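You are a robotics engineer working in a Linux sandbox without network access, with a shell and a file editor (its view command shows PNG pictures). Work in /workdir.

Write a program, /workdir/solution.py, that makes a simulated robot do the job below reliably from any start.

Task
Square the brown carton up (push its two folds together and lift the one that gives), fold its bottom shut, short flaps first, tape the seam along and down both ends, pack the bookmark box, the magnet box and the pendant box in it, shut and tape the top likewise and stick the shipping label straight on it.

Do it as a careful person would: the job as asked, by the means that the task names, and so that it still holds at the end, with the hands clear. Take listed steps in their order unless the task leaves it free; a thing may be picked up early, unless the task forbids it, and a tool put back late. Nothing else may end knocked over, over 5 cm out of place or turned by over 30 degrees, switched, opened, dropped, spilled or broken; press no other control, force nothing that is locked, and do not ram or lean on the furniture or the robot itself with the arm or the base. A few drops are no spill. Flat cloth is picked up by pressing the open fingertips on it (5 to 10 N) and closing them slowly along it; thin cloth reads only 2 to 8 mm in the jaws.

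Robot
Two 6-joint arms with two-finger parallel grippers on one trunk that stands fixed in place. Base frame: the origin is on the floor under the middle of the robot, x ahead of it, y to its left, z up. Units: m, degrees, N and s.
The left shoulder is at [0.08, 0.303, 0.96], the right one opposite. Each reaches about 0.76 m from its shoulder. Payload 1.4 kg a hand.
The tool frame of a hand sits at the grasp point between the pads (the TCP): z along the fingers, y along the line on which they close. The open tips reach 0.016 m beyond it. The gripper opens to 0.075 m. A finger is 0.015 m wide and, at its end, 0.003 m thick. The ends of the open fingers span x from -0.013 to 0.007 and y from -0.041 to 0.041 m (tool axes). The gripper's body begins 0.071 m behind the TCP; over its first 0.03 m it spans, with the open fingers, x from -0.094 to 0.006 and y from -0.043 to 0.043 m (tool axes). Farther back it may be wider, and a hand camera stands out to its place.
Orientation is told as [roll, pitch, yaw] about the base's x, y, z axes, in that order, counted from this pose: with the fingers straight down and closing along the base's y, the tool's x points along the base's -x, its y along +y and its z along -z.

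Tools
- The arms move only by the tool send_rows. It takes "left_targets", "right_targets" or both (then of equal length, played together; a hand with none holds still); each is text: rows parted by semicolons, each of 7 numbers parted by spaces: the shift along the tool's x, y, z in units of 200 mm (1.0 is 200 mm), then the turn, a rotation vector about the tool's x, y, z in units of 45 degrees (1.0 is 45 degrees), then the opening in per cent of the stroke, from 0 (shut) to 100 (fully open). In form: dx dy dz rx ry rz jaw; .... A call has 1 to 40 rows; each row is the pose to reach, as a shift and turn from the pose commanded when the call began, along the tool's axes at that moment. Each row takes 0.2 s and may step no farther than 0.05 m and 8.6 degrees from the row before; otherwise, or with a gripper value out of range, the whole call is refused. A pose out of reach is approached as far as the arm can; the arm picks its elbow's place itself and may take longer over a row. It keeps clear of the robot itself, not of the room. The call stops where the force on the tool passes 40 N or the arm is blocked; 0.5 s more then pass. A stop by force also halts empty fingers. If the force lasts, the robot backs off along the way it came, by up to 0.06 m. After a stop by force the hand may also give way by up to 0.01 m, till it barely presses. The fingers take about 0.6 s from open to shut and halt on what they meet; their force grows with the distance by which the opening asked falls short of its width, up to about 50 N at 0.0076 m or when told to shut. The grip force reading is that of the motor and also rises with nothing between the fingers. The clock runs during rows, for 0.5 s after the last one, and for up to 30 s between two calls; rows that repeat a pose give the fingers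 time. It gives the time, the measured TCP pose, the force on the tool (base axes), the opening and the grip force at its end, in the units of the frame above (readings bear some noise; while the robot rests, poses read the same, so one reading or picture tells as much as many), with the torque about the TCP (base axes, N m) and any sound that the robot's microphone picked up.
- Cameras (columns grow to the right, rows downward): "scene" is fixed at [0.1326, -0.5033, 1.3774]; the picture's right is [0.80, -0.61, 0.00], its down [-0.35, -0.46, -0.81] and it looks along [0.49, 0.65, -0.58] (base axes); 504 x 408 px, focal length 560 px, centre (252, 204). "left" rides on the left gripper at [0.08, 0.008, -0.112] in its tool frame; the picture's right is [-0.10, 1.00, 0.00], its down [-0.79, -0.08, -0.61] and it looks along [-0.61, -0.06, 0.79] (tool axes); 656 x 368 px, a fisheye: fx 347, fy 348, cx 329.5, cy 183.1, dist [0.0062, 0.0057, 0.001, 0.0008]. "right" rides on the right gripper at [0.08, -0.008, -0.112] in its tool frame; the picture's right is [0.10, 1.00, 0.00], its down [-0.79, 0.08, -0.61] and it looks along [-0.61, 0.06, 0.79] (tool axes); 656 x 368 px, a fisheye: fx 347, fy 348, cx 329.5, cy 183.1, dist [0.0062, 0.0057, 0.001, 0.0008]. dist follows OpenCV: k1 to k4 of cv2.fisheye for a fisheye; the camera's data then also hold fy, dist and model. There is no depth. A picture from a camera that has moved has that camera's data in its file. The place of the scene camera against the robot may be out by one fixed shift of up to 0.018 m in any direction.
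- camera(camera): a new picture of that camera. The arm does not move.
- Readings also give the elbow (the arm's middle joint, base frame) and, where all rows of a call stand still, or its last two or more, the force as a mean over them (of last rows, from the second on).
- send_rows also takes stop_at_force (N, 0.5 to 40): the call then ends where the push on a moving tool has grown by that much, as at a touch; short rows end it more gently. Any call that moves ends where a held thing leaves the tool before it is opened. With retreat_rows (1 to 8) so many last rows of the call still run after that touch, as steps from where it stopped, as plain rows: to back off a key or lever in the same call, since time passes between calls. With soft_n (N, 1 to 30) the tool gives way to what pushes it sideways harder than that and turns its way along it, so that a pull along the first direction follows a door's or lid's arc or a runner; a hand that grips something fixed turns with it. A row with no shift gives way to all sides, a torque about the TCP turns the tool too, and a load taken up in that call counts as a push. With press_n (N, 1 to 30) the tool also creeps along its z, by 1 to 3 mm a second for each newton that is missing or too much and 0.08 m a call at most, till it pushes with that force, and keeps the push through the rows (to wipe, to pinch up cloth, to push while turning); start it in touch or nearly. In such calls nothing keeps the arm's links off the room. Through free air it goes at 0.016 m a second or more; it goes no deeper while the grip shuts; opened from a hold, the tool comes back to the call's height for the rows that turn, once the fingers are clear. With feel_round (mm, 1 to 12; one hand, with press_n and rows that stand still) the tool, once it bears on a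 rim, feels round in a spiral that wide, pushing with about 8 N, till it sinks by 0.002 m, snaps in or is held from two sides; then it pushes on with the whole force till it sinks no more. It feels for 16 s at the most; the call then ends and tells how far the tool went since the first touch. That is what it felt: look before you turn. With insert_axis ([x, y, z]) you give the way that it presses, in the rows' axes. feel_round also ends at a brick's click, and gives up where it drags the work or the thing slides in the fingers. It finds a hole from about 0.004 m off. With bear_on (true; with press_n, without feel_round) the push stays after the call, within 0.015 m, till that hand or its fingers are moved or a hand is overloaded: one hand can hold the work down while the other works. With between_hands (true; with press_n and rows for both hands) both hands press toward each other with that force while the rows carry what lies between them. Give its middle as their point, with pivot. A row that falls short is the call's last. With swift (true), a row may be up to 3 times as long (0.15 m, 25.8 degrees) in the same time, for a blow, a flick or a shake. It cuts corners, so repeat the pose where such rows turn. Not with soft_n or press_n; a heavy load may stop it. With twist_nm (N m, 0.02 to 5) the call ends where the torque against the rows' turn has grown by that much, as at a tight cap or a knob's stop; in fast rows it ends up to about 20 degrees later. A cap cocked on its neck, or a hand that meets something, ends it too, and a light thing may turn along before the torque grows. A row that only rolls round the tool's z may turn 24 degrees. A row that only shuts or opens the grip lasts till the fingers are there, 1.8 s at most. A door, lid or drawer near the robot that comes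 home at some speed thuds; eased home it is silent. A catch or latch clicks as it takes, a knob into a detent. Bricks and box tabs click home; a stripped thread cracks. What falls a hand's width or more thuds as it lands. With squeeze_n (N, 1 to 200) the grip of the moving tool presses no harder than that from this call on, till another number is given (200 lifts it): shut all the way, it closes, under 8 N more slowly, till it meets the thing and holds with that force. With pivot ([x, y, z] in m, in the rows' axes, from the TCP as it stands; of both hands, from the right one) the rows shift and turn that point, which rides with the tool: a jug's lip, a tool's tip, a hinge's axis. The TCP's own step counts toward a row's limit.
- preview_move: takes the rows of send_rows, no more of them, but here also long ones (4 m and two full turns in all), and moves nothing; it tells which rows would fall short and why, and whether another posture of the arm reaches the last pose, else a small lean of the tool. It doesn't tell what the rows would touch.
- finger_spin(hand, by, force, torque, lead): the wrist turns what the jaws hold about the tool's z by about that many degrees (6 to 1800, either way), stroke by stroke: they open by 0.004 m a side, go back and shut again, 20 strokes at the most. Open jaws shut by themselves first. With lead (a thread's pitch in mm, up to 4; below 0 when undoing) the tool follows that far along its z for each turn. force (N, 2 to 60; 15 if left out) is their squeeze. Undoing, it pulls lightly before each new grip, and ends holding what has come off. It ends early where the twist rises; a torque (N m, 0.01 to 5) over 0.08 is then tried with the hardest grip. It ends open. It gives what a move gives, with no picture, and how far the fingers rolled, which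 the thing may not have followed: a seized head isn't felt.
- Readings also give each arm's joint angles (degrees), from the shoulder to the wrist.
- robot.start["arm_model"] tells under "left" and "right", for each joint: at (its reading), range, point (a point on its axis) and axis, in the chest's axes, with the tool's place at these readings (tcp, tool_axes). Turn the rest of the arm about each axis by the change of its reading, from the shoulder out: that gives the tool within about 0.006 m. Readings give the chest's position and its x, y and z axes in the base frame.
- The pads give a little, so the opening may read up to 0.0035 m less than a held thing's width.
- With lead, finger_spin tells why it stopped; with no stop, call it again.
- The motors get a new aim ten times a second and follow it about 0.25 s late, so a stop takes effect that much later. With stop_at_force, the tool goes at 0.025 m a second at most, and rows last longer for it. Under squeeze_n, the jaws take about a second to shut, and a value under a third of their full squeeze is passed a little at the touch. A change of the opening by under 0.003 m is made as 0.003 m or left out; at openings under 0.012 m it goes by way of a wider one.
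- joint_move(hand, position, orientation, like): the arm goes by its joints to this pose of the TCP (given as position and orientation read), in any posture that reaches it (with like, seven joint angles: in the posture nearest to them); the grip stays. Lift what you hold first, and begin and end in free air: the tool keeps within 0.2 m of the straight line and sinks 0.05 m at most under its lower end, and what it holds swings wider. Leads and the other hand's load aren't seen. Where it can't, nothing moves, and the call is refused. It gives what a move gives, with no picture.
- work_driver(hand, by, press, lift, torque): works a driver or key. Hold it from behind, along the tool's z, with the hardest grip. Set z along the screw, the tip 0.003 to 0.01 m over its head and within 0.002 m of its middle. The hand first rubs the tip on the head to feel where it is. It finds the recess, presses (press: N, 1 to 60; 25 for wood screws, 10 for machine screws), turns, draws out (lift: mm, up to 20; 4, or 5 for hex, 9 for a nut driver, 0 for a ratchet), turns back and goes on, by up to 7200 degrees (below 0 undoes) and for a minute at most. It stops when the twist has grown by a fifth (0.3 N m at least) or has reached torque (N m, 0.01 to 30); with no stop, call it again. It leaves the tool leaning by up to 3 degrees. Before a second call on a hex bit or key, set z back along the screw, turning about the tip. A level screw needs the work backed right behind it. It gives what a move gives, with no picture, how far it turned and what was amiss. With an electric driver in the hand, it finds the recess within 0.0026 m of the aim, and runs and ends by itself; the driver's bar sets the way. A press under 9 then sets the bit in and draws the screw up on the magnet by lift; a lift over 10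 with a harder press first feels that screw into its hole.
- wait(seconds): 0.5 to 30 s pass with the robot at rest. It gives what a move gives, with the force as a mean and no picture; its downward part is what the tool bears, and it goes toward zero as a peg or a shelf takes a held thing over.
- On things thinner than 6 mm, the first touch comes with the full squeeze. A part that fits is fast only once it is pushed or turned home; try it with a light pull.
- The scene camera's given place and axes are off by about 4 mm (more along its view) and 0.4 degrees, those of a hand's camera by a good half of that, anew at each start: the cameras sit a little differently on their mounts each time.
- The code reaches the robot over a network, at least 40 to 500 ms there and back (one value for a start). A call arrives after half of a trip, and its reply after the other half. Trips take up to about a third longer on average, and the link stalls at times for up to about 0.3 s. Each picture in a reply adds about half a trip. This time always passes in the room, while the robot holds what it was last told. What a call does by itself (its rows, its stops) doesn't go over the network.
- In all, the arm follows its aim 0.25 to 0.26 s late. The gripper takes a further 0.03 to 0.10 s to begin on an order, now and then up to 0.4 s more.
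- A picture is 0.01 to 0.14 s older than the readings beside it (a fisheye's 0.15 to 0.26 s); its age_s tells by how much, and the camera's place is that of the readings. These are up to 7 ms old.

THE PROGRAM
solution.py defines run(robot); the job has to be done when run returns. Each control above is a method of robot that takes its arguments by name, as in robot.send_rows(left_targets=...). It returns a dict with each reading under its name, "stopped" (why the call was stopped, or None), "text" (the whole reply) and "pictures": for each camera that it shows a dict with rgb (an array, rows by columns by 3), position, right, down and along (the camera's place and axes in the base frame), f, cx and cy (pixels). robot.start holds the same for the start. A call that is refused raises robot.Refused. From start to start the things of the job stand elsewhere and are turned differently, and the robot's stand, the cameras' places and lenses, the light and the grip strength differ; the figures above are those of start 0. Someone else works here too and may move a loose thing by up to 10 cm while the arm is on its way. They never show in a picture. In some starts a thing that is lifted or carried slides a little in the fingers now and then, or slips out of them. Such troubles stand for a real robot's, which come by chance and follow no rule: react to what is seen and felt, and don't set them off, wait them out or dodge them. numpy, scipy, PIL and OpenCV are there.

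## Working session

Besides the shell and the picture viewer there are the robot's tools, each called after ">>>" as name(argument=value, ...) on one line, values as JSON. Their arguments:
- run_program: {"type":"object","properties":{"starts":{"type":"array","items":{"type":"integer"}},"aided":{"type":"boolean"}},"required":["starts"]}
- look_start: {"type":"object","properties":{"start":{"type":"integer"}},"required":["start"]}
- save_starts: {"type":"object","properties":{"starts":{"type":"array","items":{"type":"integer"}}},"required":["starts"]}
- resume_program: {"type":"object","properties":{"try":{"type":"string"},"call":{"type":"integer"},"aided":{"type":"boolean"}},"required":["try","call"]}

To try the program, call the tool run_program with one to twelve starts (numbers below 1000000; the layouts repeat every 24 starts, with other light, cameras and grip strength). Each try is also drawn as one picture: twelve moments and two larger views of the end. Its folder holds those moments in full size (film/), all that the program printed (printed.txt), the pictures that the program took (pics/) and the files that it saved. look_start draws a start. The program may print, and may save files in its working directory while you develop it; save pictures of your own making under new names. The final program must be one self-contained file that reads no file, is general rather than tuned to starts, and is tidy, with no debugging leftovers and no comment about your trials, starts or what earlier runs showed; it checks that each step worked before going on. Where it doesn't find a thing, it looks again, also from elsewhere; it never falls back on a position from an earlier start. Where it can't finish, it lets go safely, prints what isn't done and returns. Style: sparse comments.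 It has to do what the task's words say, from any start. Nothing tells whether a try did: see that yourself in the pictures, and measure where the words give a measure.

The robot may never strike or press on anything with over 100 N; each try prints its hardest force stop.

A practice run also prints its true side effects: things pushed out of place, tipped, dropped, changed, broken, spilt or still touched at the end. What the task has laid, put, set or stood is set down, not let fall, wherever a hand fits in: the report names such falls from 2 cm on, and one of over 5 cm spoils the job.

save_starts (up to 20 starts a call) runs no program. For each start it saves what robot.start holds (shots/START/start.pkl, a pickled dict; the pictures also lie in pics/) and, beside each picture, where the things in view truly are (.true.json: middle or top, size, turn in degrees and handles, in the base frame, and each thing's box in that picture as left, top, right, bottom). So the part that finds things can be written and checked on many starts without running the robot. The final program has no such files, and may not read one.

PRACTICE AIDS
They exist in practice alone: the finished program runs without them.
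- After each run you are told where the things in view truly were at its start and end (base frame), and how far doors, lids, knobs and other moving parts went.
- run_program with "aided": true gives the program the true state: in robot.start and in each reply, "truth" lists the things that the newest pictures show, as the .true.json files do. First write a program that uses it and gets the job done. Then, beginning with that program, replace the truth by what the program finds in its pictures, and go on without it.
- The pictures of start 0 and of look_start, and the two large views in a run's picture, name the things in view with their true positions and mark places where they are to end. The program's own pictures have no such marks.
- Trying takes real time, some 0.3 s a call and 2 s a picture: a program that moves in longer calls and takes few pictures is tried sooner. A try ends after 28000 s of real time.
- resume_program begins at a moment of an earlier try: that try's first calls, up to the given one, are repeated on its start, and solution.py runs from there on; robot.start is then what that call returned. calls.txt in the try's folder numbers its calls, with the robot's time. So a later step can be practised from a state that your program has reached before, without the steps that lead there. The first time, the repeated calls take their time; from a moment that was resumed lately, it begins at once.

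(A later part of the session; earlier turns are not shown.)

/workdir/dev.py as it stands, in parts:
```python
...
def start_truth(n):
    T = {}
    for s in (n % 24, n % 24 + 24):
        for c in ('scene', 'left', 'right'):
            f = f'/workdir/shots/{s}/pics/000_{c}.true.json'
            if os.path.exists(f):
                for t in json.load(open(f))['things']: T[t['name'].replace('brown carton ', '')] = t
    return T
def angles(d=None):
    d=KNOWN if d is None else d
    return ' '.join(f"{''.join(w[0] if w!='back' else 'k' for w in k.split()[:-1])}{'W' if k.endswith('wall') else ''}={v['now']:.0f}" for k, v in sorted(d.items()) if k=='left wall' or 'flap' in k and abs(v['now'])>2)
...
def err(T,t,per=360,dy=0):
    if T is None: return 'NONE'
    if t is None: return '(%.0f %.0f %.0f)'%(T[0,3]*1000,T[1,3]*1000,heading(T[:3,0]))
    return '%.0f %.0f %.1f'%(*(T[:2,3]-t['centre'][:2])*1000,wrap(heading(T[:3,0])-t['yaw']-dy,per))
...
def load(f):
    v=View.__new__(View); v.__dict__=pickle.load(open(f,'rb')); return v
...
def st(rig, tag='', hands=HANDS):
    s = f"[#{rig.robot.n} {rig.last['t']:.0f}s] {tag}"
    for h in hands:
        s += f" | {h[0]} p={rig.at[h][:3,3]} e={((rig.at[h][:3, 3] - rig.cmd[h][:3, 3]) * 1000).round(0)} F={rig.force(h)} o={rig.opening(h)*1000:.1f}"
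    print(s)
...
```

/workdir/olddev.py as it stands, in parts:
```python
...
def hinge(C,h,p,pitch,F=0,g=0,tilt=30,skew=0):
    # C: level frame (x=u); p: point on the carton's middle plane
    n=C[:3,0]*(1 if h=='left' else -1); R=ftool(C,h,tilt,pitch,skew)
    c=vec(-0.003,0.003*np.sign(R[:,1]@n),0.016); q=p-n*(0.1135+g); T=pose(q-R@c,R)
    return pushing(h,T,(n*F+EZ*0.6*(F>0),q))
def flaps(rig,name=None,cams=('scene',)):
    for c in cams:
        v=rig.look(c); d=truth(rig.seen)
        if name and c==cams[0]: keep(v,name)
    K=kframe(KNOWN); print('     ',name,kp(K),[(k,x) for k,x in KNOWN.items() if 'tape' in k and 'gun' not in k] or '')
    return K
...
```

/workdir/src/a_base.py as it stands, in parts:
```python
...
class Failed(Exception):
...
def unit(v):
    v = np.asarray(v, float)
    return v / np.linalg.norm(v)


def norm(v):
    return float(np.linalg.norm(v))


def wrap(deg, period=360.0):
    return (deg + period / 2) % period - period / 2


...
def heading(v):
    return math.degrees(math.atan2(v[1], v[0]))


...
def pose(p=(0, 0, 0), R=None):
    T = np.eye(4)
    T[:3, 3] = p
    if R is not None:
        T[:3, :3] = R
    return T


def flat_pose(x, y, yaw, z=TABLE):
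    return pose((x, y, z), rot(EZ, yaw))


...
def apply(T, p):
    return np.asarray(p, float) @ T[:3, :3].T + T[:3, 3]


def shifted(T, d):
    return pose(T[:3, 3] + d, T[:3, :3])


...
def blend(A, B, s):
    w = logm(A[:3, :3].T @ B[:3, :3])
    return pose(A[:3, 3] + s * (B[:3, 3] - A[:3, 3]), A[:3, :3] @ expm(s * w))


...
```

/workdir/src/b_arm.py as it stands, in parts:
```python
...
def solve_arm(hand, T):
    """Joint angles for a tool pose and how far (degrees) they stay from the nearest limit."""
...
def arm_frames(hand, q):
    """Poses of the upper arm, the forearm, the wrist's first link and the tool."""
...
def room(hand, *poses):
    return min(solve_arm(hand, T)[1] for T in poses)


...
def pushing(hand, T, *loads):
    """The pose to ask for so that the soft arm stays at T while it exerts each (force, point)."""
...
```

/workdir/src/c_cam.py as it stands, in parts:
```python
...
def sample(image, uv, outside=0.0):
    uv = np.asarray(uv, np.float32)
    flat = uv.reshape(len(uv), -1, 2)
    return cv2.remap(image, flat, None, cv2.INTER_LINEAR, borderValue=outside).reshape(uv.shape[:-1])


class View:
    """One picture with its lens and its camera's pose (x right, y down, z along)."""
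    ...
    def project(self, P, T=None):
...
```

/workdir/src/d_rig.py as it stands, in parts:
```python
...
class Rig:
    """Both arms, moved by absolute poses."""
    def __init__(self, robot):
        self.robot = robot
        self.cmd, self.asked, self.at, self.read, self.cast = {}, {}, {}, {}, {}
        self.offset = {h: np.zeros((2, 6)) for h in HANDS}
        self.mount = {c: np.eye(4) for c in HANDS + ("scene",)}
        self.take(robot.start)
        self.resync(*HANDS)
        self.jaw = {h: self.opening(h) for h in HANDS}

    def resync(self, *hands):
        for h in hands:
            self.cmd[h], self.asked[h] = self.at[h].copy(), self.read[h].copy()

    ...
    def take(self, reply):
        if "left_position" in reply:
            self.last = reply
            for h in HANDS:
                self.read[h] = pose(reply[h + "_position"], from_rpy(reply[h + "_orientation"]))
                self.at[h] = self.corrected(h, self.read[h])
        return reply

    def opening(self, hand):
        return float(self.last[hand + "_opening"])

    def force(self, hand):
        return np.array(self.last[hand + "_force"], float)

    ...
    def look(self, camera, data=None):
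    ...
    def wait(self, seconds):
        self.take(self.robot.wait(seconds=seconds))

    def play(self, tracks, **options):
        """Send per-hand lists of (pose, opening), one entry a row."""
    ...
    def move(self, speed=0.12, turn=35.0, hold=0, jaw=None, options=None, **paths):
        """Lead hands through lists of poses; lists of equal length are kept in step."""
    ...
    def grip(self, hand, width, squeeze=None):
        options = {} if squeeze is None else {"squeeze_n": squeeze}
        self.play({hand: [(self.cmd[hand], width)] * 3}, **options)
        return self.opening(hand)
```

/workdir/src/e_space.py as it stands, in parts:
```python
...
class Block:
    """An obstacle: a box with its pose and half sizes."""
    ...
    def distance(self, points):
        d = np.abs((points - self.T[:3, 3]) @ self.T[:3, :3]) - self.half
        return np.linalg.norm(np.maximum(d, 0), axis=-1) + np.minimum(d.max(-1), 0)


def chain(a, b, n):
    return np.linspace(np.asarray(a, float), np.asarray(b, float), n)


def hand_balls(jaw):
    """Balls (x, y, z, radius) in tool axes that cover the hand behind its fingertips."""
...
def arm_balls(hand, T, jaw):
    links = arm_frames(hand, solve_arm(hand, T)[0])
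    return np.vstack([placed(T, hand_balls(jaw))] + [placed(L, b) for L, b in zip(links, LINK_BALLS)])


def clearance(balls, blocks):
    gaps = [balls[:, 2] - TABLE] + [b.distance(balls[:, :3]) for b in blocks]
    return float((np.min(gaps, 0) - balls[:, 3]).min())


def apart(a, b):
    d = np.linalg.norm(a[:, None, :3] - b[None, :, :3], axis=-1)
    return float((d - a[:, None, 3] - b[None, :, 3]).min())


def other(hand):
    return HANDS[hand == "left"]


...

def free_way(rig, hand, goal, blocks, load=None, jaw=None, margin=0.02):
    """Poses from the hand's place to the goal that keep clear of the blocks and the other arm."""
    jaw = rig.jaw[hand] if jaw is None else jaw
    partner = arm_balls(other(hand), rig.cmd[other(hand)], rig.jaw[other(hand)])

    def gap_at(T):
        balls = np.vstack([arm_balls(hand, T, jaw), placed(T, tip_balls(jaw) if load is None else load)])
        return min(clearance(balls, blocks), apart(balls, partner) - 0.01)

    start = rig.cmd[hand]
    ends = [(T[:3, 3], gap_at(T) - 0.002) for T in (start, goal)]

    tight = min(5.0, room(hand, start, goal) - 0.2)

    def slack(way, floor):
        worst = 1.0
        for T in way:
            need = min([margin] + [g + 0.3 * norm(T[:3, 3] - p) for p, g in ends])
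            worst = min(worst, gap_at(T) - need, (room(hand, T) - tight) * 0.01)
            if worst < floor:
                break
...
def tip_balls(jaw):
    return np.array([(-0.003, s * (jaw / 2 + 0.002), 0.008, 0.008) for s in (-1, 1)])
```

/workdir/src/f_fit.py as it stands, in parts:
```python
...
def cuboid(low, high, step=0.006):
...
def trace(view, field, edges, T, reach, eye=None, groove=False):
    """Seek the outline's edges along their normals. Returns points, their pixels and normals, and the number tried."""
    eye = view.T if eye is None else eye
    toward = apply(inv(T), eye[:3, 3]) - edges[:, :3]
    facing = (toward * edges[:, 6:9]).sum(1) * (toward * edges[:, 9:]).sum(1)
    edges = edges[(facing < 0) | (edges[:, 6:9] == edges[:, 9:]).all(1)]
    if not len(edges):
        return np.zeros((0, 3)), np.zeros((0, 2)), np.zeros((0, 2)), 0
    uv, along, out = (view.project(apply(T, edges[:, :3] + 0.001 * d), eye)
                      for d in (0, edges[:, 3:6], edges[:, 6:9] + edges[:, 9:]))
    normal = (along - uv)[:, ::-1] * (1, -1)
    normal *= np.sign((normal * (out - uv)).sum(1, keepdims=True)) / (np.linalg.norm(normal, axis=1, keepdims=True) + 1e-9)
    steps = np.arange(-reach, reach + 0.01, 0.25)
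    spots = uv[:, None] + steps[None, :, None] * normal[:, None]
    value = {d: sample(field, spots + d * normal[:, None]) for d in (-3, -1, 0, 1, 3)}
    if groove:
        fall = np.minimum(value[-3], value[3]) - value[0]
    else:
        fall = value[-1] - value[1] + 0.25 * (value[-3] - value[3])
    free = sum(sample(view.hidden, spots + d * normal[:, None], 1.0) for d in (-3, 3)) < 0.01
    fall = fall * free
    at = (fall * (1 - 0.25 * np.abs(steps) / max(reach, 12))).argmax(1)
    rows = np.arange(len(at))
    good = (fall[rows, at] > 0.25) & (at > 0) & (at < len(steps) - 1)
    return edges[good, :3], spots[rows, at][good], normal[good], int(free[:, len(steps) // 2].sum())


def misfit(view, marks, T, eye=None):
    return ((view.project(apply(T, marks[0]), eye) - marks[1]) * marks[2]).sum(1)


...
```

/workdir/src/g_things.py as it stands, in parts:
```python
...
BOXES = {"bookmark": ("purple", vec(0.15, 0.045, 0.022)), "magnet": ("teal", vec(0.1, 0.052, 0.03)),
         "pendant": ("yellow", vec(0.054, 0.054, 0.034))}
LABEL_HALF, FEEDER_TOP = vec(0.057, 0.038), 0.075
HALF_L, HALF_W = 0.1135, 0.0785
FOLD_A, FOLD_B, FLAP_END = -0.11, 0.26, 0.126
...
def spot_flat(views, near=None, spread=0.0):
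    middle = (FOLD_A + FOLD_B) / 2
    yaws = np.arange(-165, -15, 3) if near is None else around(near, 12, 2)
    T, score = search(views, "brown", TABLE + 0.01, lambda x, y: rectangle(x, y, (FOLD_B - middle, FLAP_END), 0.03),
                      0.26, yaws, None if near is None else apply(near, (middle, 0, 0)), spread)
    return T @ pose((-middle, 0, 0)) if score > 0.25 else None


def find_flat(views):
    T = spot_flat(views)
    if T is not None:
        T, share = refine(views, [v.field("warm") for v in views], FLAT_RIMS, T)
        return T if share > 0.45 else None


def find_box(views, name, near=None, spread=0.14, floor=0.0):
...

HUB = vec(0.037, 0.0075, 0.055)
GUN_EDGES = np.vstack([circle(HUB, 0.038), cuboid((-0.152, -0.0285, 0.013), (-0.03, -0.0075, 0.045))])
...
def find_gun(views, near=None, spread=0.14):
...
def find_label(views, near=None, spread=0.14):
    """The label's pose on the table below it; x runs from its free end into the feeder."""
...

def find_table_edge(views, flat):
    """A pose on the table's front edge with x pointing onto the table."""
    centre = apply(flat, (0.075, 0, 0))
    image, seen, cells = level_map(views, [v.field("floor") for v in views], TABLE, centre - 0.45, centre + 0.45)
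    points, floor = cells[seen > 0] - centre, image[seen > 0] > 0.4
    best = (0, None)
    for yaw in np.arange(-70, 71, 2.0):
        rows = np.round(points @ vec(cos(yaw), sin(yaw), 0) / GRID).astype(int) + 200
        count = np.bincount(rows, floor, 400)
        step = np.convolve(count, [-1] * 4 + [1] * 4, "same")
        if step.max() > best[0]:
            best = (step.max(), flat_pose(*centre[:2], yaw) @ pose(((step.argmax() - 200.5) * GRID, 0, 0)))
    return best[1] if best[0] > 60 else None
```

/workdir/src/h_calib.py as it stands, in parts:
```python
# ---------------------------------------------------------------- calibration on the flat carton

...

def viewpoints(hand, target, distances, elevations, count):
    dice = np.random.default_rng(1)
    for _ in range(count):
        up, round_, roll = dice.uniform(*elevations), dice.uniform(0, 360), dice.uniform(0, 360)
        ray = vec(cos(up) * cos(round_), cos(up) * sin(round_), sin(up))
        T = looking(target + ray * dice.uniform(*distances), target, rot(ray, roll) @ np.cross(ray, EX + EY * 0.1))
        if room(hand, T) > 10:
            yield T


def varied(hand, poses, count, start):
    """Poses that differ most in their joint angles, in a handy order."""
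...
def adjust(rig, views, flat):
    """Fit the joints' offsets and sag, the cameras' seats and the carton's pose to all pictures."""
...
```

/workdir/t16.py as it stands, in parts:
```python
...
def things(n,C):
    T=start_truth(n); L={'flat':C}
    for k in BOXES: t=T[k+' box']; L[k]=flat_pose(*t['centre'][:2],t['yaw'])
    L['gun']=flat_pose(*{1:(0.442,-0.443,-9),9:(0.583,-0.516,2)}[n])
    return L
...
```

```bash
cd /workdir && cat t11.py | head -40; cat > t20.py <<'EOF'
# layout table for offline planning tests
from dev import *
from multiprocessing import Pool
def job(s):
    T=start_truth(s); V=[]
    for k in (s,s+24):
        if os.path.exists(f'shots/{k}/start.pkl'):
            d=pickle.load(open(f'shots/{k}/start.pkl','rb')); V+=[View(p) for c,p in d['pictures'].items() if c=='scene' or k==s]
    P=lambda t,dy=0:flat_pose(*t['centre'][:2],t['yaw']+dy)
    L={'carton':P(T['brown carton']) if 'brown carton' in T else spot_flat(V),'label':P(T['shipping label'],90),'boxes':{k:P(T[k+' box']) for k in BOXES}}
    L['gun']=P(T['red tape gun']) if 'red tape gun' in T else find_gun(V)
    L['edge']=find_table_edge(V,L['carton'])
    return L
with Pool(2) as p: R=p.map(job,range(24))
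pickle.dump(R,open('layouts.pkl','wb'))
for s,L in enumerate(R): print(s,*[k+err(L[k],None) for k in ('carton','gun','edge')])
EOF
python3 t20.py
```

```text
from dev import *
class R: pass
from multiprocessing import Pool
def err(T,t,per,dy=0):
    if T is None: return '   NONE      '
    if t is None: return '(%4.0f %4.0f %4.0f)'%(T[0,3]*1000,T[1,3]*1000,heading(T[:3,0]))
    return '%4.0f %4.0f %4.0f'%(*(T[:2,3]-t['centre'][:2])*1000,wrap(heading(T[:3,0])-t['yaw']-dy,per))
def job(n):
    r=R(); r.start=pickle.load(open(f'shots/{n}/start.pkl','rb')); rig=Rig(r); T=start_truth(n); t0=time.time()
    V=[rig.look(c,r.start['pictures'][c]) for c in ('scene','left','right')]
    F=spot_flat(V); s=f'{n:2d} flat '+err(F,T.get('brown carton'),360)
    for k in BOXES: s+=f' |{k[0]} '+err(find_box(V[:1],k),T.get(k+' box'),90)
    s+=' |gun '+err(find_gun(V[:1]),T.get('red tape gun'),360)+' |lab '+err(find_label(V[:1]),T.get('shipping label'),360,90)
    s+=' |edge '+err(find_table_edge(V,F),None,360)+' %.1fs'%(time.time()-t0)
    if n in (0,14,22): cv2.imwrite(f'v/h{n}.png',np.hstack([cv2.resize((v.rgb[...,::-1]*(1-v.hidden[...,None]*vec(0.6,0,0.6))+v.hidden[...,None]*vec(0,50,0)).clip(0,255).astype('uint8'),(560,330)) for v in V]))
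    return s
with Pool(2) as p: print('\n'.join(p.map(job,range(40))))
cv2.imwrite('v/m.png',np.vstack([cv2.imread(f'v/h{n}.png') for n in (0,14,22)]))
0 carton(449 169 -68) gunNONE edge(307 94 2)
1 carton(359 -75 -83) gun(452 -431 -11) edge(226 -144 -2)
2 carton(387 -99 -88) gunNONE edge(264 -178 2)
3 carton(396 -34 -89) gunNONE edge(263 -109 0)
4 carton(505 -85 -114) gun(596 -394 14) edge(316 -154 0)
5 carton(515 29 -123) gunNONE edge(272 -41 2)
6 carton(463 -2 -78) gun(580 -464 4) edge(357 -75 0)
7 carton(463 -38 -65) gunNONE edge(309 -99 -2)
8 carton(376 -109 -71) gun(513 -511 -7) edge(259 -185 2)
9 carton(534 -167 -93) gun(583 -516 2) edge(368 -242 0)
10 carton(495 -102 -81) gunNONE edge(265 -185 2)
11 carton(435 -55 -90) gun(483 -466 2) edge(273 -130 0)
12 carton(435 -5 -90) gun(479 -407 -4) edge(265 -80 0)
13 carton(418 -168 -98) gun(526 -481 4) edge(266 -242 0)
14 carton(395 -93 -96) gun(462 -475 10) edge(249 -172 2)
15 carton(369 -98 -69) gun(466 -424 -4) edge(222 -168 0)
16 carton(505 -60 -111) gunNONE edge(312 -130 0)
17 carton(494 -137 -126) gunNONE edge(260 -191 -2)
18 carton(446 -99 -74) gun(493 -482 20) edge(277 -178 2)
19 carton(435 -5 -90) gun(471 -436 10) edge(277 -80 0)
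20 carton(482 -3 -90) gun(526 -413 0) edge(308 -78 0)
21 carton(408 -71 -117) gun(452 -528 7) edge(216 -138 0)
22 carton(375 -382 -135) gun(119 -707 -43) edge(200 -317 -44)
23 carton(471 -139 -85) gunNONE edge(324 -208 -2)
```

```bash
cd /workdir && ls src && python3 -c "
import pickle; R=pickle.load(open('layouts.pkl','rb')); print(len(R))"
```

```text
a_base.py
b_arm.py
c_cam.py
d_rig.py
e_space.py
f_fit.py
g_things.py
h_calib.py
i_work.py
24
```

```bash
cd /workdir && python3 - <<'EOF'
p='src/f_fit.py'; s=open(p).read()
s=s.replace("toward = apply(inv(T), eye[:3, 3]) - edges[:, :3]","toward = apply(np.linalg.inv(T), eye[:3, 3]) - edges[:, :3]")
open(p,'w').write(s)
p='src/g_things.py'; s=open(p).read()
s+='''

class Form:
    """A state of the opened carton: its outer corners, its tube's axis and where its walls lie on that."""

    def __init__(self, half_width, height, axis, walls):
        self.height, self.across, self.half = height, 3 - axis, vec(HALF_L, half_width, height / 2)
        self.hull = cuboid((-HALF_L, -half_width, 0), (HALF_L, half_width, height))
        on_walls = (self.hull[:, axis] > walls[0]) & (self.hull[:, axis] < walls[1])
        self.edges = self.hull[(self.hull[:, 3 + axis] == 0) | on_walls]

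    def placed(self, T, x):
        """The frame after a shift (mm), a turn and a shear (degrees), and a lift (mm)."""
        shear = np.eye(4)
        shear[0, self.across], shear[self.across, self.across] = sin(x[3]), cos(x[3])
        return T @ flat_pose(x[0] * 0.001, x[1] * 0.001, x[2], x[4] * 0.001) @ shear


TUBE, TALL = Form(FLAP_END, 2 * HALF_W, 1, (-0.05, 0.05)), Form(HALF_W, 2 * FLAP_END, 2, (0.076, 0.177))
UPTURNED, OPEN = Form(HALF_W, 0.179, 2, (0.076, 0.177)), Form(HALF_W, 0.179, 2, (0, 0.103))
SHUT = Form(HALF_W, 0.106, 2, (0, 0.106))


def find_carton(view, form, near):
    """The opened carton's pose, its shear in degrees and the share of its outline that fits."""
    field = view.field("brown", 5)
    weight = cv2.resize((field - 0.45) * (1 - view.hidden), None, fx=0.25, fy=0.25, interpolation=cv2.INTER_AREA)

    def overlap(x):
        mask = np.zeros_like(weight)
        points = np.clip(view.project(apply(form.placed(near, x), form.hull[::4, :3])), -500, 1200)
        cv2.fillConvexPoly(mask, cv2.convexHull((points * 4 - 6).astype(np.int32)), 1.0, shift=4)
        return float((mask * weight).sum()) - 0.5 * abs(x[3])

    x, best = np.zeros(5), overlap(np.zeros(5))
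    for size in (4, 2, 1, 0.5):
        steps = [np.r_[s * size * d, 0] for s in (-1, 1) for d in np.vstack([np.diag([8, 8, 3, 3]), (-4, 0, 0, 3)])]
        while True:
            score, step = max(((overlap(x + d), d) for d in steps), key=lambda pair: pair[0])
            if score <= best or abs(x[3] + step[3]) > 88:
                break
            x, best = x + step, score
    first = x
    for reach in (14, 8, 4, 3):
        marks = trace(view, field, form.edges, form.placed(near, x), reach)
        fit = least_squares(lambda x: np.r_[misfit(view, marks, form.placed(near, x)), (x - first) / (10, 10, 4, 3, 1.2)],
                            x, loss="cauchy", f_scale=max(1.0, reach / 4), max_nfev=25)
        x = fit.x
    print(f"      fit {view.name} {x.round(1)} {(np.abs(fit.fun[:-5]) < 2.5).sum()}/{marks[3]}")  # DEBUG
    return near @ flat_pose(x[0] * 0.001, x[1] * 0.001, x[2], 0), x[3], (np.abs(fit.fun[:-5]) < 2.5).sum() / max(marks[3], 70)
'''
open(p,'w').write(s)
p='src/h_calib.py'; s=open(p).read()
s=s.replace('''def viewpoints(hand, target, distances, elevations, count):''','''def viewpoints(hand, target, distances, elevations, count, raised=7.0):''')
s=s.replace('''rot(ray, roll) @ np.cross(ray, EX + EY * 0.1))''','''rot(ray, roll) @ np.cross(ray, EX + EY * 0.1), raised)''')
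open(p,'w').write(s)
EOF
cat > src/i_poses.py <<'EOF'
# ---------------------------------------------------------------- hand poses
# A carton frame lies on the table; its x runs along the seam to the robot's right, its y away from the robot.

TIP = vec(-0.003, 0, 0.016)
FOLD_TILT = {"left": 30, "right": 24}
FOLD_CORNER = {"left": 0.0028, "right": 0.0023}
FLOOR = 0.011


def up(T, height):
    return shifted(T, EZ * height)


def tip_at(point, R, spot=TIP):
    return pose(point - R @ spot, R)


def inward(C, hand):
    return -MIRROR[hand] * C[:3, 0]


def end_axes(C, hand, tilt, pitch, skew=0.0):
    """Shut fingers at the hand's end of the carton, tilted away from it and pitched toward the robot."""
    upright = aim(inward(C, hand) * sin(tilt) - EZ * cos(tilt), -C[:3, 1])
    return rot(EZ, -MIRROR[hand] * skew) @ rot(C[:3, 0], pitch) @ upright


def at_fold(C, hand, along, height, tilt=None):
    R = end_axes(C, hand, FOLD_TILT[hand] if tilt is None else tilt, 20, 12)
    corner = (0.007, 0.003 * np.sign(R[:, 1] @ inward(C, hand)), 0.016)
    return tip_at(apply(C, (along, 0, height + FOLD_CORNER[hand])), R, corner)


def on_ridge(C, angle, force):
    """The right fingers on the raised fold while the end walls stand at this angle."""
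    point = apply(C, (0.1145 + 0.15 * cos(angle), 0, 0.007 + 0.15 * sin(angle)))
    slant = max(0, 115 - angle)
    push = -(EZ * cos(slant) + C[:3, 0] * sin(slant)) * force
    return pushing("right", tip_at(point, end_axes(C, "right", -40, 28), (-0.003, 0, 0.003)), (push, point))


def on_end(C, hand, across, height, pitch, force=0.0, off=0.0, weight=0.0):
    """One fingertip on an end wall; two of them make a hinge."""
    R, n = end_axes(C, hand, 30, pitch, 9), inward(C, hand)
    point = apply(C, (0, across, height)) - n * (HALF_L + off)
    T = tip_at(point, R, TIP + (0, 0.003 * np.sign(R[:, 1] @ n), 0))
    return pushing(hand, T, (n * force + EZ * weight / 2, point))


def on_flap(hand, hinge, inside, angle, radius, R, force=0.0, off=0.0):
    """The fingertip on the outside of a flap that has turned inward by this angle."""
    outside = EZ * sin(angle) - inside * cos(angle)
    point = hinge + (inside * sin(angle) + EZ * cos(angle)) * radius + outside * (0.0035 + off)
    deepest = min(R @ (x, y, 0) @ outside for x in (-0.009, 0.009) for y in (-0.003, 0.003))
    return pushing(hand, tip_at(point - outside * deepest, R), (-outside * force, point))


def on_short_flap(C, hand, deck, angle, force=0.0, off=0.0):
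    n = inward(C, hand)
    R = end_axes(C, hand, np.interp(angle, (0, 60, 110, 140), (30, 25, 14, 3)), 20)
    return on_flap(hand, apply(C, (0, -0.012, deck - 0.0065)) - n * 0.11, n, angle, 0.057, R, force, off)


def on_long_flap(C, hand, deck, style, angle, force=0.0, off=0.0):
    """The left hand folds the far flap, the right hand the near one."""
    along, tilt, lean = style
    n = MIRROR[hand] * C[:3, 1]
    R = rot(np.cross(inward(C, hand), EZ), lean) @ aim(n * sin(tilt) - EZ * cos(tilt), -inward(C, hand))
    return on_flap(hand, apply(C, (along, 0, deck - 0.0022)) - n * 0.075, n, angle, 0.06, R, force, off)


def astride(C, height, force=0.0, along=-0.07):
    """The open left fingers on both long flaps."""
    point = apply(C, (along, 0, height))
    return pushing("left", tip_at(point, aim(C[:3, 0] - EZ, -C[:3, 0]), (0.007, 0, 0.016)), (-EZ * force, point))


def steadying(C, height, style, force=0.0):
    """The shut left fingers on the top, out of the gun's way."""
    along, across, bearing, slope, roll = style
    ahead, point = C[:3, 0] * cos(bearing) - C[:3, 1] * sin(bearing), apply(C, (along, across, height))
    R = aim(ahead * cos(slope) - EZ * sin(slope), -ahead) @ rot(EZ, roll)
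    return pushing("left", tip_at(point, R), (-EZ * force, point))


# The gun's frame lies on the table under it. It is turned with one grasp and worked with the other.
GUN_WEIGHT, GUN_MASS, ROLLER = 4.7, vec(0.025, -0.005, 0.026), vec(0.1415, -0.0505, 0.029)
TURNING = pose((-0.058, -0.018, 0.024), aim(EX * sin(25) - EZ * cos(25), -EX))
WORKING = pose((-0.046, -0.018, 0.024), aim(-EZ, EX))
GUN_BALLS = np.vstack([chain((-0.145, -0.018, 0.029, 0.017), (-0.02, -0.018, 0.029, 0.017), 6),
                       [(0.037 + 0.03 * cos(a), 0.0075 + 0.03 * sin(a), 0.029, 0.029) for a in range(0, 360, 45)],
                       [(0.095, -0.035, 0.029, 0.029), (*ROLLER, 0.024)]])


def bearing_gun(G, grasp, *loads):
    return pushing("right", G @ grasp, (EZ * GUN_WEIGHT, apply(G, GUN_MASS)), *loads)


def rolling(C, along, height, lean):
    """The gun with its roller's axle at this place over the seam, its handle leaning to the left."""
    u = C[:3, 0]
    x, y = u * sin(lean) - EZ * cos(lean), u * cos(lean) + EZ * sin(lean)
    return tip_at(apply(C, (along, 0, height)), np.column_stack([x, y, np.cross(x, y)]), ROLLER)


def taping(C, along, height, lean, force=0.0, bearing=90.0):
    """The right hand's pose for it; bearing tells from where the roller presses: 0 right, 90 above, 180 left."""
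    G = rolling(C, along, height, lean)
    return bearing_gun(G, WORKING, (-(C[:3, 0] * cos(bearing) + EZ * sin(bearing)) * force, apply(G, ROLLER)))


def box_balls(name):
    size = BOXES[name][1]
    r = size[2] / 2
    xs, ys = [np.linspace(-1, 1, math.ceil(s / r / 2) + 1) * (s / 2 - 0.7 * r) for s in size[:2]]
    return np.array([(x, y, r, r) for x in xs for y in ys])


def box_grasp(name, turn, lean, offset=0.0):
    """The hand in a box's frame; it leans toward its camera's side and grips that much off the middle."""
    tips = 0.008 if name == "bookmark" else 0.012
    height = tips + 0.016 * cos(lean) + max(0.008 * sin(lean), -0.013 * sin(lean))
    return flat_pose(0, 0, turn, 0) @ pose((offset, 0, height), aim(-EZ * cos(lean) - EX * sin(lean), EX))


PACKING_OFFSET = 0.016
SEATS = {"bookmark": (-0.031, FLOOR, -14), "magnet": (0.029, FLOOR, 14), "pendant": (0.027, FLOOR + 0.03, 12)}


def packing_way(C, name, lean):
    """Poses of the right hand from above the flaps down to the box's seat; the heel goes in before the camera."""
    across, floor, tilt = SEATS[name]
    held = box_grasp(name, 0, lean, PACKING_OFFSET)
    reach = BOXES[name][1] / 2
    height = floor + held[2, 3] * cos(tilt) + reach[1] * abs(sin(tilt)) + reach[0] * abs(sin(lean + 7)) - 0.001
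    keys = ((0.03, 0.005, 0.235, 18), (0.03, 0.003, 0.17, 8), (0.03, 0, 0.115, 0), (0.014, across * 0.8, 0.088, tilt * 0.8),
            (0.014, across, max(0.066, height + 0.008), tilt), (PACKING_OFFSET, across, height, tilt))
    return [C @ pose((a, b, z), rot(EX, t) @ box_grasp(name, 0, -7)[:3, :3]) for a, b, z, t in keys]


def label_grasp(twist, pitch, side):
    return pose((0.002 - LABEL_HALF[0], 0, FEEDER_TOP + 0.002), rot(EZ, twist) @ aim(EX * cos(pitch) - EZ * sin(pitch), side * EY))
EOF
git mv src/i_work.py src/j_place.py 2>/dev/null || mv src/i_work.py src/j_place.py
cat > t21.py <<'EOF'
from dev import *
np.set_printoptions(precision=0)
def walls(C,h=0.179):
    return [Block(C@pose((s*0.1085,0,h/2)),(0.0045,0.078,h/2)) for s in (-1,1)]+[Block(C@pose((0,s*0.0735,h/2)),(0.113,0.0045,h/2)) for s in (-1,1)]
def dense(P,n=5): return [blend(a,b,i/n) for a,b in zip(P,P[1:]) for i in range(n+1)]
for x,y in ((0.42,-0.06),(0.42,-0.16),(0.46,-0.11),(0.48,-0.06),(0.48,-0.16)):
    C=flat_pose(x,y,-87); print('station',x,y)
    for k in BOXES:
        W=packing_way(C,k,-7); print('  ',k,[round(room('right',T)) for T in W],[round(clearance(placed(T,hand_balls(BOXES[k][1][1]+0.005)),walls(C))*1000) for T in dense(W,2)[1::3]+W[-1:]])
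    for deck in (0.179,0.106):
        o=f'   deck {deck} short {[round(room(h,*[on_short_flap(C,h,deck,a,3) for a in (0,45,90,130,165)])) for h in HANDS]} hold {room("left",astride(C,deck+0.075),astride(C,deck,13)):.0f}'
        for h in HANDS:
            S=sorted([(round(room(h,on_long_flap(C,h,deck,s,0,off=0.025),*[on_long_flap(C,h,deck,s,a,5) for a in (0,45,92)])),s) for s in [(a,t,l) for a in (-0.04,-0.02) for t in (15,30) for l in (0,25,45,55)]],reverse=True); o+=f' {h} {S[:2]}'
        print(o)
EOF
python3 t21.py
```

```text
station 0.42 -0.06
   bookmark [20, 20, 20, 11, 12, 16] [45, 20, 13, 4, 2, 2]
   magnet [20, 20, 20, 36, 43, 47] [41, 17, 11, 2, 1, 1]
   pendant [20, 20, 20, 34, 38, 40] [41, 16, 10, 2, 0, 0]
   deck 0.179 short [41, 37] hold 36 left [(-33, (-0.04, 15, 55)), (-35, (-0.02, 15, 55))] right [(55, (-0.02, 30, 25)), (55, (-0.04, 30, 25))]
   deck 0.106 short [55, 54] hold 51 left [(-20, (-0.04, 15, 55)), (-23, (-0.02, 15, 55))] right [(57, (-0.04, 15, 25)), (54, (-0.02, 15, 25))]
station 0.42 -0.16
   bookmark [29, 30, 30, 22, 23, 28] [45, 20, 13, 4, 2, 2]
   magnet [29, 30, 30, 48, 53, 53] [41, 17, 11, 2, 1, 1]
   pendant [29, 30, 30, 45, 49, 51] [41, 16, 10, 2, 0, 0]
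   deck 0.179 short [24, 25] hold 31 left [(-45, (-0.04, 15, 55)), (-48, (-0.02, 15, 55))] right [(48, (-0.04, 15, 45)), (46, (-0.04, 30, 25))]
   deck 0.106 short [36, 41] hold 48 left [(-33, (-0.04, 15, 55)), (-37, (-0.02, 15, 55))] right [(46, (-0.04, 30, 0)), (44, (-0.04, 15, 25))]
station 0.46 -0.11
   bookmark [22, 21, 20, 10, 11, 15] [45, 20, 13, 4, 2, 2]
   magnet [22, 21, 20, 38, 45, 49] [41, 17, 11, 2, 1, 1]
   pendant [22, 21, 20, 35, 39, 41] [41, 16, 10, 2, 0, 0]
   deck 0.179 short [30, 29] hold 26 left [(-56, (-0.04, 15, 55)), (-59, (-0.02, 15, 55))] right [(56, (-0.04, 30, 25)), (55, (-0.02, 30, 25))]
   deck 0.106 short [41, 45] hold 44 left [(-44, (-0.04, 15, 55)), (-47, (-0.02, 15, 55))] right [(56, (-0.04, 15, 25)), (54, (-0.02, 30, 0))]
station 0.48 -0.06
   bookmark [13, 11, 8, -14, -14, -9] [45, 20, 13, 4, 2, 2]
   magnet [13, 11, 8, 26, 31, 33] [41, 17, 11, 2, 1, 1]
   pendant [13, 11, 8, 23, 26, 28] [41, 16, 10, 2, 0, 0]
   deck 0.179 short [35, 33] hold 25 left [(-61, (-0.04, 15, 55)), (-63, (-0.02, 15, 55))] right [(58, (-0.04, 15, 45)), (56, (-0.02, 30, 25))]
   deck 0.106 short [49, 49] hold 42 left [(-49, (-0.04, 15, 55)), (-51, (-0.02, 15, 55))] right [(55, (-0.02, 15, 25)), (55, (-0.04, 15, 25))]
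station 0.48 -0.16
   bookmark [25, 24, 22, 12, 12, 16] [45, 20, 13, 4, 2, 2]
   magnet [25, 24, 22, 40, 48, 49] [41, 17, 11, 2, 1, 1]
   pendant [25, 24, 22, 38, 42, 44] [41, 16, 10, 2, 0, 0]
   deck 0.179 short [-17, 21] hold -14 left [(-71, (-0.04, 15, 55)), (-75, (-0.02, 15, 55))] right [(54, (-0.04, 30, 25)), (53, (-0.02, 30, 25))]
   deck 0.106 short [10, 37] hold 24 left [(-61, (-0.04, 15, 55)), (-64, (-0.02, 15, 55))] right [(54, (-0.04, 30, 0)), (54, (-0.04, 15, 25))]
```

```bash
cd /workdir && python3 - <<'EOF'
p='src/i_poses.py'; s=open(p).read()
s=s.replace('''    """The left hand folds the far flap, the right hand the near one."""
    along, tilt, lean = style
    n = MIRROR[hand] * C[:3, 1]
    R = rot(np.cross(inward(C, hand), EZ), lean) @ aim(n * sin(tilt) - EZ * cos(tilt), -inward(C, hand))
''','''    """The left hand folds the near flap, the right hand the far one."""
    along, tilt, lean, side = style
    n = -MIRROR[hand] * C[:3, 1]
    R = rot(np.cross(inward(C, hand), EZ), lean) @ aim(n * sin(tilt) - EZ * cos(tilt), -side * inward(C, hand))
''')
open(p,'w').write(s)
EOF
cat > t21.py <<'EOF'
from dev import *
np.set_printoptions(precision=0)
for x,y in ((0.42,-0.06),(0.42,-0.11),(0.42,-0.16),(0.46,-0.11),(0.47,-0.08),(0.47,-0.14)):
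    C=flat_pose(x,y,-87); print('station',x,y)
    for deck in (0.179,):
        for h in HANDS:
            S=sorted([(round(room(h,on_long_flap(C,h,deck,s,0,off=0.02),*[on_long_flap(C,h,deck,s,a,5) for a in (0,45,92)])),s) for s in [(a,t,l,sd) for a in (0,) for t in (5,15,30) for l in (-30,-15,0,15,30,45,60) for sd in (1,-1)]],reverse=True); print(f'    {h}',*[f'{r}{s[1:]}' for r,s in S[:7]])
EOF
python3 t21.py
```

```text
station 0.42 -0.06
    left 66(15, 45, 1) 59(30, 45, 1) 57(30, 30, 1) 57(5, 45, 1) 50(5, 60, 1) 49(15, 60, 1) 46(15, 30, 1)
    right 10(5, 60, -1) -1(5, 45, -1) -9(5, 60, 1) -19(5, 30, -1) -23(5, 45, 1) -28(15, 60, -1) -30(5, 15, -1)
station 0.42 -0.11
    left 70(30, 45, 1) 62(15, 45, 1) 58(15, 60, 1) 55(5, 60, 1) 54(30, 60, 1) 53(5, 45, 1) 52(30, 30, 1)
    right -3(5, 60, -1) -7(5, 45, -1) -15(5, 60, 1) -17(5, 30, -1) -21(5, 45, 1) -25(5, 15, -1) -29(5, 30, 1)
station 0.42 -0.16
    left 68(15, 60, 1) 65(30, 60, 1) 58(30, 45, 1) 58(5, 60, 1) 49(15, 45, 1) 40(5, 45, 1) 34(30, 30, 1)
    right -18(5, 45, -1) -19(5, 60, -1) -19(5, 30, -1) -21(5, 45, 1) -24(5, 60, 1) -25(5, 30, 1) -26(5, 15, -1)
station 0.46 -0.11
    left 64(30, 45, 1) 63(15, 60, 1) 59(30, 60, 1) 53(15, 45, 1) 52(5, 60, 1) 44(30, 30, 1) 42(5, 45, 1)
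    right -25(5, 60, -1) -29(5, 45, -1) -33(5, 60, 1) -35(5, 30, -1) -39(5, 45, 1) -43(5, 15, -1) -46(5, 30, 1)
station 0.47 -0.08
    left 69(30, 45, 1) 60(15, 60, 1) 58(15, 45, 1) 54(30, 60, 1) 51(30, 30, 1) 49(5, 60, 1) 46(5, 45, 1)
    right -28(5, 60, -1) -33(5, 45, -1) -36(5, 60, 1) -41(5, 30, -1) -44(5, 45, 1) -50(5, 15, -1) -53(15, 60, -1)
station 0.47 -0.14
    left 66(30, 60, 1) 64(15, 60, 1) 55(30, 45, 1) 54(5, 60, 1) 43(15, 45, 1) 31(30, 30, 1) 30(5, 45, 1)
    right -33(5, 60, -1) -35(5, 45, -1) -39(5, 30, -1) -40(5, 60, 1) -43(5, 45, 1) -45(5, 15, -1) -48(5, 30, 1)
```

```bash
cd /workdir && python3 - <<'EOF'
p='src/i_poses.py'; s=open(p).read()
i=s.index('def on_flap'); j=s.index('def astride')
s=s[:i]+'''FINGER_RIDGES = np.vstack([chain((x, s * 0.003, 0.016), (back, s * 0.0143, -0.025), 21) - TIP
                           for x, back in ((0.006, 0.008), (-0.012, -0.05)) for s in (-1, 1)])


def on_flap(hand, hinge, inside, angle, radius, R, force=0.0, off=0.0):
    """The fingers against the outside of a flap that has turned inward by this angle."""
    outside, outward = EZ * sin(angle) - inside * cos(angle), inside * sin(angle) + EZ * cos(angle)
    ridges = FINGER_RIDGES @ R.T
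    deepest = (ridges[ridges @ outward < 0.075 - radius] @ outside).min()
    point = hinge + outward * radius + outside * (0.0035 + off)
    return pushing(hand, tip_at(point - outside * deepest, R), (-outside * force, point))


def on_short_flap(C, hand, deck, angle, force=0.0, off=0.0):
    n = inward(C, hand)
    R = end_axes(C, hand, np.interp(angle, (0, 60, 110, 140), (30, 25, 14, 3)), 20)
    return on_flap(hand, apply(C, (0, -0.012, deck - 0.0065)) - n * 0.11, n, angle, 0.057, R, force, off)


def on_long_flap(C, hand, deck, angle, force=0.0, off=0.0):
    """The left hand pushes the near flap, the right hand hooks the far one."""
    s = MIRROR[hand]
    R = end_axes(C, hand, 36, 20 if hand == "right" else np.interp(angle, (0, 70), (32, 20)))
    hinge = apply(C, (s * np.interp(angle, (30, 80), (0, 0.012)), s * 0.075, deck - 0.0022))
    return on_flap(hand, hinge, -s * C[:3, 1], angle, 0.057, R, force, off)


'''+s[j:]
open(p,'w').write(s)
EOF
cat > t21.py <<'EOF'
from dev import *
np.set_printoptions(precision=0)
for x,y in ((0.42,-0.06),(0.42,-0.11),(0.42,-0.16),(0.46,-0.11),(0.47,-0.08),(0.47,-0.14)):
    C=flat_pose(x,y,-87)
    for deck in (0.179,0.106):
        A=(0,30,60,92); P={h:[on_long_flap(C,h,deck,0,off=0.02)]+[on_long_flap(C,h,deck,a) for a in A] for h in HANDS}
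        print(x,y,deck,*[[round(room(h,T)) for T in P[h]] for h in HANDS],[round(apart(arm_balls('left',a,0),arm_balls('right',b,0))*1000) for a,b in zip(P['left'],P['right'])])
print([apply(inv(C),apply(T,TIP))*1000-(0,0,106) for T in P['left']],[apply(inv(C),apply(T,TIP))*1000-(0,0,106) for T in P['right']])
EOF
python3 t21.py
```

```text
0.42 -0.06 0.179 [61, 64, 65, 63, 66] [20, 31, 41, 48, 56] [109, 91, 46, 38, 37]
0.42 -0.06 0.106 [49, 52, 62, 67, 68] [38, 46, 57, 58, 58] [109, 91, 46, 38, 37]
0.42 -0.11 0.179 [69, 69, 63, 59, 60] [24, 32, 38, 44, 52] [109, 91, 46, 38, 37]
0.42 -0.11 0.106 [60, 62, 72, 69, 69] [41, 48, 54, 55, 55] [109, 91, 46, 38, 37]
0.42 -0.16 0.179 [64, 61, 51, 46, 48] [24, 28, 34, 40, 47] [101, 91, 46, 38, 37]
0.42 -0.16 0.106 [68, 69, 63, 57, 57] [41, 44, 50, 52, 52] [109, 91, 46, 38, 37]
0.46 -0.11 0.179 [68, 66, 55, 48, 49] [-16, 10, 32, 40, 48] [105, 91, 46, 38, 37]
0.46 -0.11 0.106 [66, 69, 66, 59, 58] [19, 31, 48, 55, 55] [109, 91, 46, 38, 37]
0.47 -0.08 0.179 [69, 68, 59, 52, 52] [-22, -12, 28, 40, 49] [109, 91, 46, 38, 37]
0.47 -0.08 0.106 [61, 65, 70, 63, 62] [7, 23, 43, 55, 56] [109, 91, 46, 38, 37]
0.47 -0.14 0.179 [61, 57, 44, 37, 38] [-20, 0, 28, 36, 44] [91, 91, 46, 38, 37]
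0.47 -0.14 0.106 [72, 68, 57, 49, 48] [12, 26, 44, 51, 53] [109, 91, 46, 38, 37]
[array([   0., -113.,   55.]), array([  0., -93.,  55.]), array([  0., -55.,  52.]), array([ -7., -29.,  32.]), array([-12., -18.,   4.])] [array([  0., 116.,  55.]), array([ 0., 96., 55.]), array([ 0., 57., 53.]), array([ 7., 31., 36.]), array([12., 18.,  4.])]
```

```bash
cd /workdir && sed -i 's/R = end_axes(C, hand, 36, 20 if hand == "right" else np.interp(angle, (0, 70), (32, 20)))/R = end_axes(C, hand, 36, np.interp(angle, (0, 70), (33, 20)))/' src/i_poses.py && cat > src/j_place.py <<'EOF'
# ---------------------------------------------------------------- the work place

BENCH = Block(pose((-0.1, 0, 0.45)), (0.25, 0.6, 0.45))
GUN_PARTS = (((-0.085, -0.018, 0.029), (0.07, 0.013, 0.029)), ((0.037, 0.0075, 0.029), (0.053, 0.053, 0.029)),
             ((0.12, -0.04, 0.029), (0.035, 0.025, 0.029)))
FLAT_BULK = ((0.075, 0, 0.006), (0.185, FLAP_END, 0.006))


def rest_pose(hand):
    return arm_frames(hand, vec(4, 0, 92, 68, 90, 0))[-1]


def lying(T, size):
    return Block(up(T, size[2] / 2), np.asarray(size) / 2)


def gun_blocks(G):
    return [Block(G @ pose(centre), half) for centre, half in GUN_PARTS]


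def beside(balls, blocks):
    return min([1.0] + [float((b.distance(balls[:, :3]) - balls[:, 3]).min()) for b in blocks])


def first_good(options, score, enough):
    """The first option that scores enough, else the best; and its score."""
    best = (None, -1.0)
    for option in options:
        value = score(option)
        if value > best[1]:
            best = (option, value)
        if value >= enough:
            break
    return best


class Place:
    """What stands where, how to look at it, and free travel between it."""

    def __init__(self, robot):
        self.rig = Rig(robot)
        self.boxes, self.gun, self.label, self.carton = {}, None, None, None
        self.form, self.shear, self.bulk = None, 0.0, FLAT_BULK
        self.edge, self.wall, self.back = None, 0.41, 0.39
        self.load = dict.fromkeys(HANDS)

    def blocks(self, *skip):
        out = [BENCH, Block(pose((0.4, self.wall + 0.5, 1.0)), (1.0, 0.5, 1.0)),
               Block(self.edge @ pose((self.back, 0, 0), rot(EY, 20)) @ pose((0.2, 0, 0.1)), (0.2, 0.32, 0.25))]
        out += [lying(T, BOXES[name][1]) for name, T in self.boxes.items() if name not in skip]
        if self.gun is not None and "gun" not in skip:
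            out += gun_blocks(self.gun)
        if self.label is not None and "label" not in skip:
            out.append(lying(self.label @ pose((0.026, 0, 0)), (0.12, 0.118, FEEDER_TOP)))
        if self.carton is not None and "carton" not in skip:
            out.append(Block(self.carton @ pose(self.bulk[0]), self.bulk[1]))
        return out

    def on_table(self, balls):
        return float((apply(inv(self.edge), balls[:, :3])[:, 0] - balls[:, 3]).min())

    def slack(self, hand, poses, blocks, jaw=0.0, partner=None):
        """The least clearance (m) over some poses; a degree of room in the joints counts as 2 mm."""
        least = room(hand, *poses) * 0.002
        for T in poses if least > 0 else ():
            balls = arm_balls(hand, T, jaw)
            least = min(least, clearance(balls, blocks), beside(placed(T, tip_balls(jaw)), blocks),
                        1.0 if partner is None else apart(balls, partner))
        return least

    def partner(self, hand):
        h, rig = other(hand), self.rig
        balls = arm_balls(h, rig.at[h], rig.jaw[h])
        return balls if self.load[h] is None else np.vstack([balls, placed(rig.at[h], self.load[h])])

    def travel(self, hand, goal, jaw=None, extra=()):
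        rig, load = self.rig, self.load[hand]
        for _ in range(3):
            way = free_way(hand, rig.cmd[hand], goal, self.blocks() + list(extra), self.partner(hand), load,
                           rig.jaw[hand] if jaw is None else jaw)
            stop = rig.move(speed=0.2 if load is None else 0.14, turn=40, jaw=jaw, **{hand: way})
            off = gap(rig.at[hand], goal)
            if not stop and off[0] < 0.035 and off[1] < 10 or load is not None and rig.slipped(hand):
                return
            print("  travel trouble", hand, stop, off)  # DEBUG
            rig.resync(hand)
        raise Failed(f"the {hand} arm does not get through")

    def rest(self, *hands):
        for h in hands:
            if max(gap(self.rig.cmd[h], rest_pose(h))) > 0.01:
                self.travel(h, rest_pose(h), jaw=0.0)

    def snapshot(self, hand):
        self.rig.wait(0.5)
        return self.rig.look(hand)

    def view_from(self, hand, target, distances=(0.22, 0.3), elevations=(50, 90), near=None, avoid=(), extra=()):
        """A picture of a point from a posture close to near, and far from the pictures in avoid."""
        blocks, partner = self.blocks() + list(extra), self.partner(hand)
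        q = solve_arm(hand, self.rig.cmd[hand] if near is None else near)[0]

        def cost(T):
            eye = apply(T, CAMERA)
            return np.abs(solve_arm(hand, T)[0] - q).max() + sum(1500 * max(0, 0.15 - norm(eye - v.T[:3, 3])) for v in avoid)

        for T in sorted(viewpoints(hand, target, distances, elevations, 2500, 10), key=cost):
            if self.slack(hand, [T], blocks, partner=partner) > 0.02:
                self.travel(hand, T, jaw=0.0, extra=extra)
                return [self.snapshot(hand)]
        return []

    def seek(self, finder, name, hand, target, views=(), **where):
        """Run a finder on the given pictures, then on new ones from further places."""
        views = list(views)
        found = finder(views) if views else None
        for attempt in range(4):
            if found is not None:
                return found
            if attempt == 2:
                where.update(distances=(0.3, 0.45), elevations=(35, 90))
            views += self.view_from(hand, target, avoid=views, **where)
            found = finder(views[-1:]) if views else None
            if found is None and attempt:
                found = finder(views + [self.rig.look("scene")])
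        if found is None:
            raise Failed(f"the {name} is not to be seen")
        return found

    def inspect(self, finder, name, hand, grasp, target, jaw):
        """Find a thing anew from close by, if possible with the hand already turned for its grasp."""
        T, views = tip_at(target, grasp[:3, :3], (-0.03, 0, 0.105)), []
        if unit(apply(T, CAMERA) - target)[2] > 0.65 and self.slack(hand, [T], self.blocks(), jaw, self.partner(hand)) > 0.012:
            self.travel(hand, T, jaw=jaw)
            views = [self.snapshot(hand)]
        return self.seek(finder, name, hand, target, views, near=up(grasp, 0.08))

    def set_carton(self, T, form):
        self.carton, self.form = T, form
        self.bulk = ((0, 0, form.height / 2), form.half + 0.003)

    def measure(self, *hands):
        """Find the opened carton anew with each of these hands; returns how far it was from where it was thought."""
        before, found = self.carton, []

        def finder(views):
            T, shear, share = find_carton(views[-1], self.form, self.carton)
            return (T, shear) if share > 0.5 else None

        for h in hands:
            near = on_end(self.carton, h, -0.02, self.form.height + 0.03, 20, off=0.05)
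            target = apply(self.carton, (0, 0, self.form.height * 0.5))
            found.append(self.seek(finder, "carton", h, target, distances=(0.3, 0.38), elevations=(32, 60), near=near))
            self.carton = found[-1][0]
        self.carton = blend(found[0][0], found[-1][0], 0.5)
        self.shear = (found[0][1] + found[-1][1]) / 2
        return gap(before, self.carton)[0]

    def survey(self):
        rig = self.rig
        views = [rig.look(c, data) for c, data in rig.robot.start["pictures"].items()]
        clutter = [Block(pose((0.8, 0, TABLE)), (0.6, 1.0, FEEDER_TOP))]
        for attempt in range(3):
            flat = spot_flat(views)
            if flat is None:
                rig.move(**{h: rest_pose(h) for h in HANDS})
                views = [rig.look(c) for c in ("scene",) + HANDS]
                continue
            self.edge = find_table_edge(views, flat)
            if self.edge is None:
                self.edge = flat @ flat_pose(0.075, -FLAP_END, 90, 0)
            self.rest("right", "left")
            views = [self.snapshot(h) for h in HANDS]
            for h in HANDS:
                blocks, partner = self.blocks() + clutter, self.partner(h)
                poses = [T for T in viewpoints(h, apply(flat, FLAT_BULK[0]), (0.29, 0.38), (50, 90), 2500)
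                         if abs(T[:3, 1] @ flat[:3, 0]) > 0.45 and self.slack(h, [T], blocks, partner=partner) > 0.022]
                for T in varied(h, poses, 9, rig.cmd[h]) if poses else ():
                    self.travel(h, T, extra=clutter)
                    views.append(self.snapshot(h))
                self.travel(h, rest_pose(h), extra=clutter)
            views.append(rig.look("scene"))
            self.carton, sound = adjust(rig, views, flat)
            if sound:
                break
            views = views[-1:] + [rig.look(c) for c in HANDS]
        else:
            raise Failed("the flat carton cannot be measured")
        edge = find_table_edge(views, self.carton)
        self.edge = self.edge if edge is None else edge
        left, right = apply(self.edge, (0.22, 0.32, 0)), apply(self.edge, (0.25, -0.35, 0))
        self.label = self.seek(find_label, "label", "left", left + self.edge[:3, 0] * 0.1, views, extra=clutter)
        for name in BOXES:
            self.boxes[name] = self.seek(lambda v: find_box(v, name), name + " box", "left", left, views, extra=clutter)
        self.gun = self.seek(find_gun, "tape gun", "right", right, views, extra=clutter)
        self.widen()

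    def widen(self):
        """The wall and the leaflet lie beyond all things."""
        corners = [apply(T, BOXES[name][1] * (a, b, 0)) for name, T in self.boxes.items() for a in (-0.5, 0.5) for b in (-0.5, 0.5)]
        self.wall = max(self.wall, max(p[1] for p in corners + [apply(self.label, (0, 0.06, 0))]) + 0.07)
        self.back = max(self.back, apply(inv(self.edge), corners)[:, 0].max() + 0.03)
EOF
python3 - <<'EOF'
p='src/e_space.py'; s=open(p).read()
s=s.replace('''def free_way(rig, hand, goal, blocks, load=None, jaw=None, margin=0.02):
    """Poses from the hand's place to the goal that keep clear of the blocks and the other arm."""
    jaw = rig.jaw[hand] if jaw is None else jaw
    partner = arm_balls(other(hand), rig.cmd[other(hand)], rig.jaw[other(hand)])

''','''def free_way(hand, start, goal, blocks, partner, load, jaw, margin=0.02):
    """Poses from start to goal that keep clear of the blocks and the other arm."""
''')
s=s.replace('''    start = rig.cmd[hand]
    ends = [(T[:3, 3], gap_at(T) - 0.002) for T in (start, goal)]

''','''    ends = [(T[:3, 3], gap_at(T) - 0.002) for T in (start, goal)]
''')
open(p,'w').write(s)
p='src/d_rig.py'; s=open(p).read()
s=s.replace('''    def force(self, hand):''','''    def slipped(self, hand):
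        return self.opening(hand) < self.held[hand] - 0.005

    def force(self, hand):''')
s=s.replace('''        self.jaw = {h: self.opening(h) for h in HANDS}
''','''        self.jaw = {h: self.opening(h) for h in HANDS}
        self.held, self.heard = dict.fromkeys(HANDS, 0.0), ""
''')
s=s.replace('''            self.last = reply
''','''            self.last = reply
            self.heard += str(reply.get("heard") or "")
''')
s=s.replace('''        self.take(robot.start)
        self.resync(*HANDS)
        self.jaw = {h: self.opening(h) for h in HANDS}
        self.held, self.heard = dict.fromkeys(HANDS, 0.0), ""
''','''        self.held, self.heard = dict.fromkeys(HANDS, 0.0), ""
        self.take(robot.start)
        self.resync(*HANDS)
        self.jaw = {h: self.opening(h) for h in HANDS}
''')
s=s.replace('''        self.play({hand: [(self.cmd[hand], width)] * 3}, **options)
        return self.opening(hand)''','''        self.play({hand: [(self.cmd[hand], width)] * (3 if squeeze is None else 7)}, **options)
        self.held[hand] = self.opening(hand) if width == 0 else 0.0
        return self.opening(hand)''')
open(p,'w').write(s)
EOF
cat > src/k_boxes.py <<'EOF'
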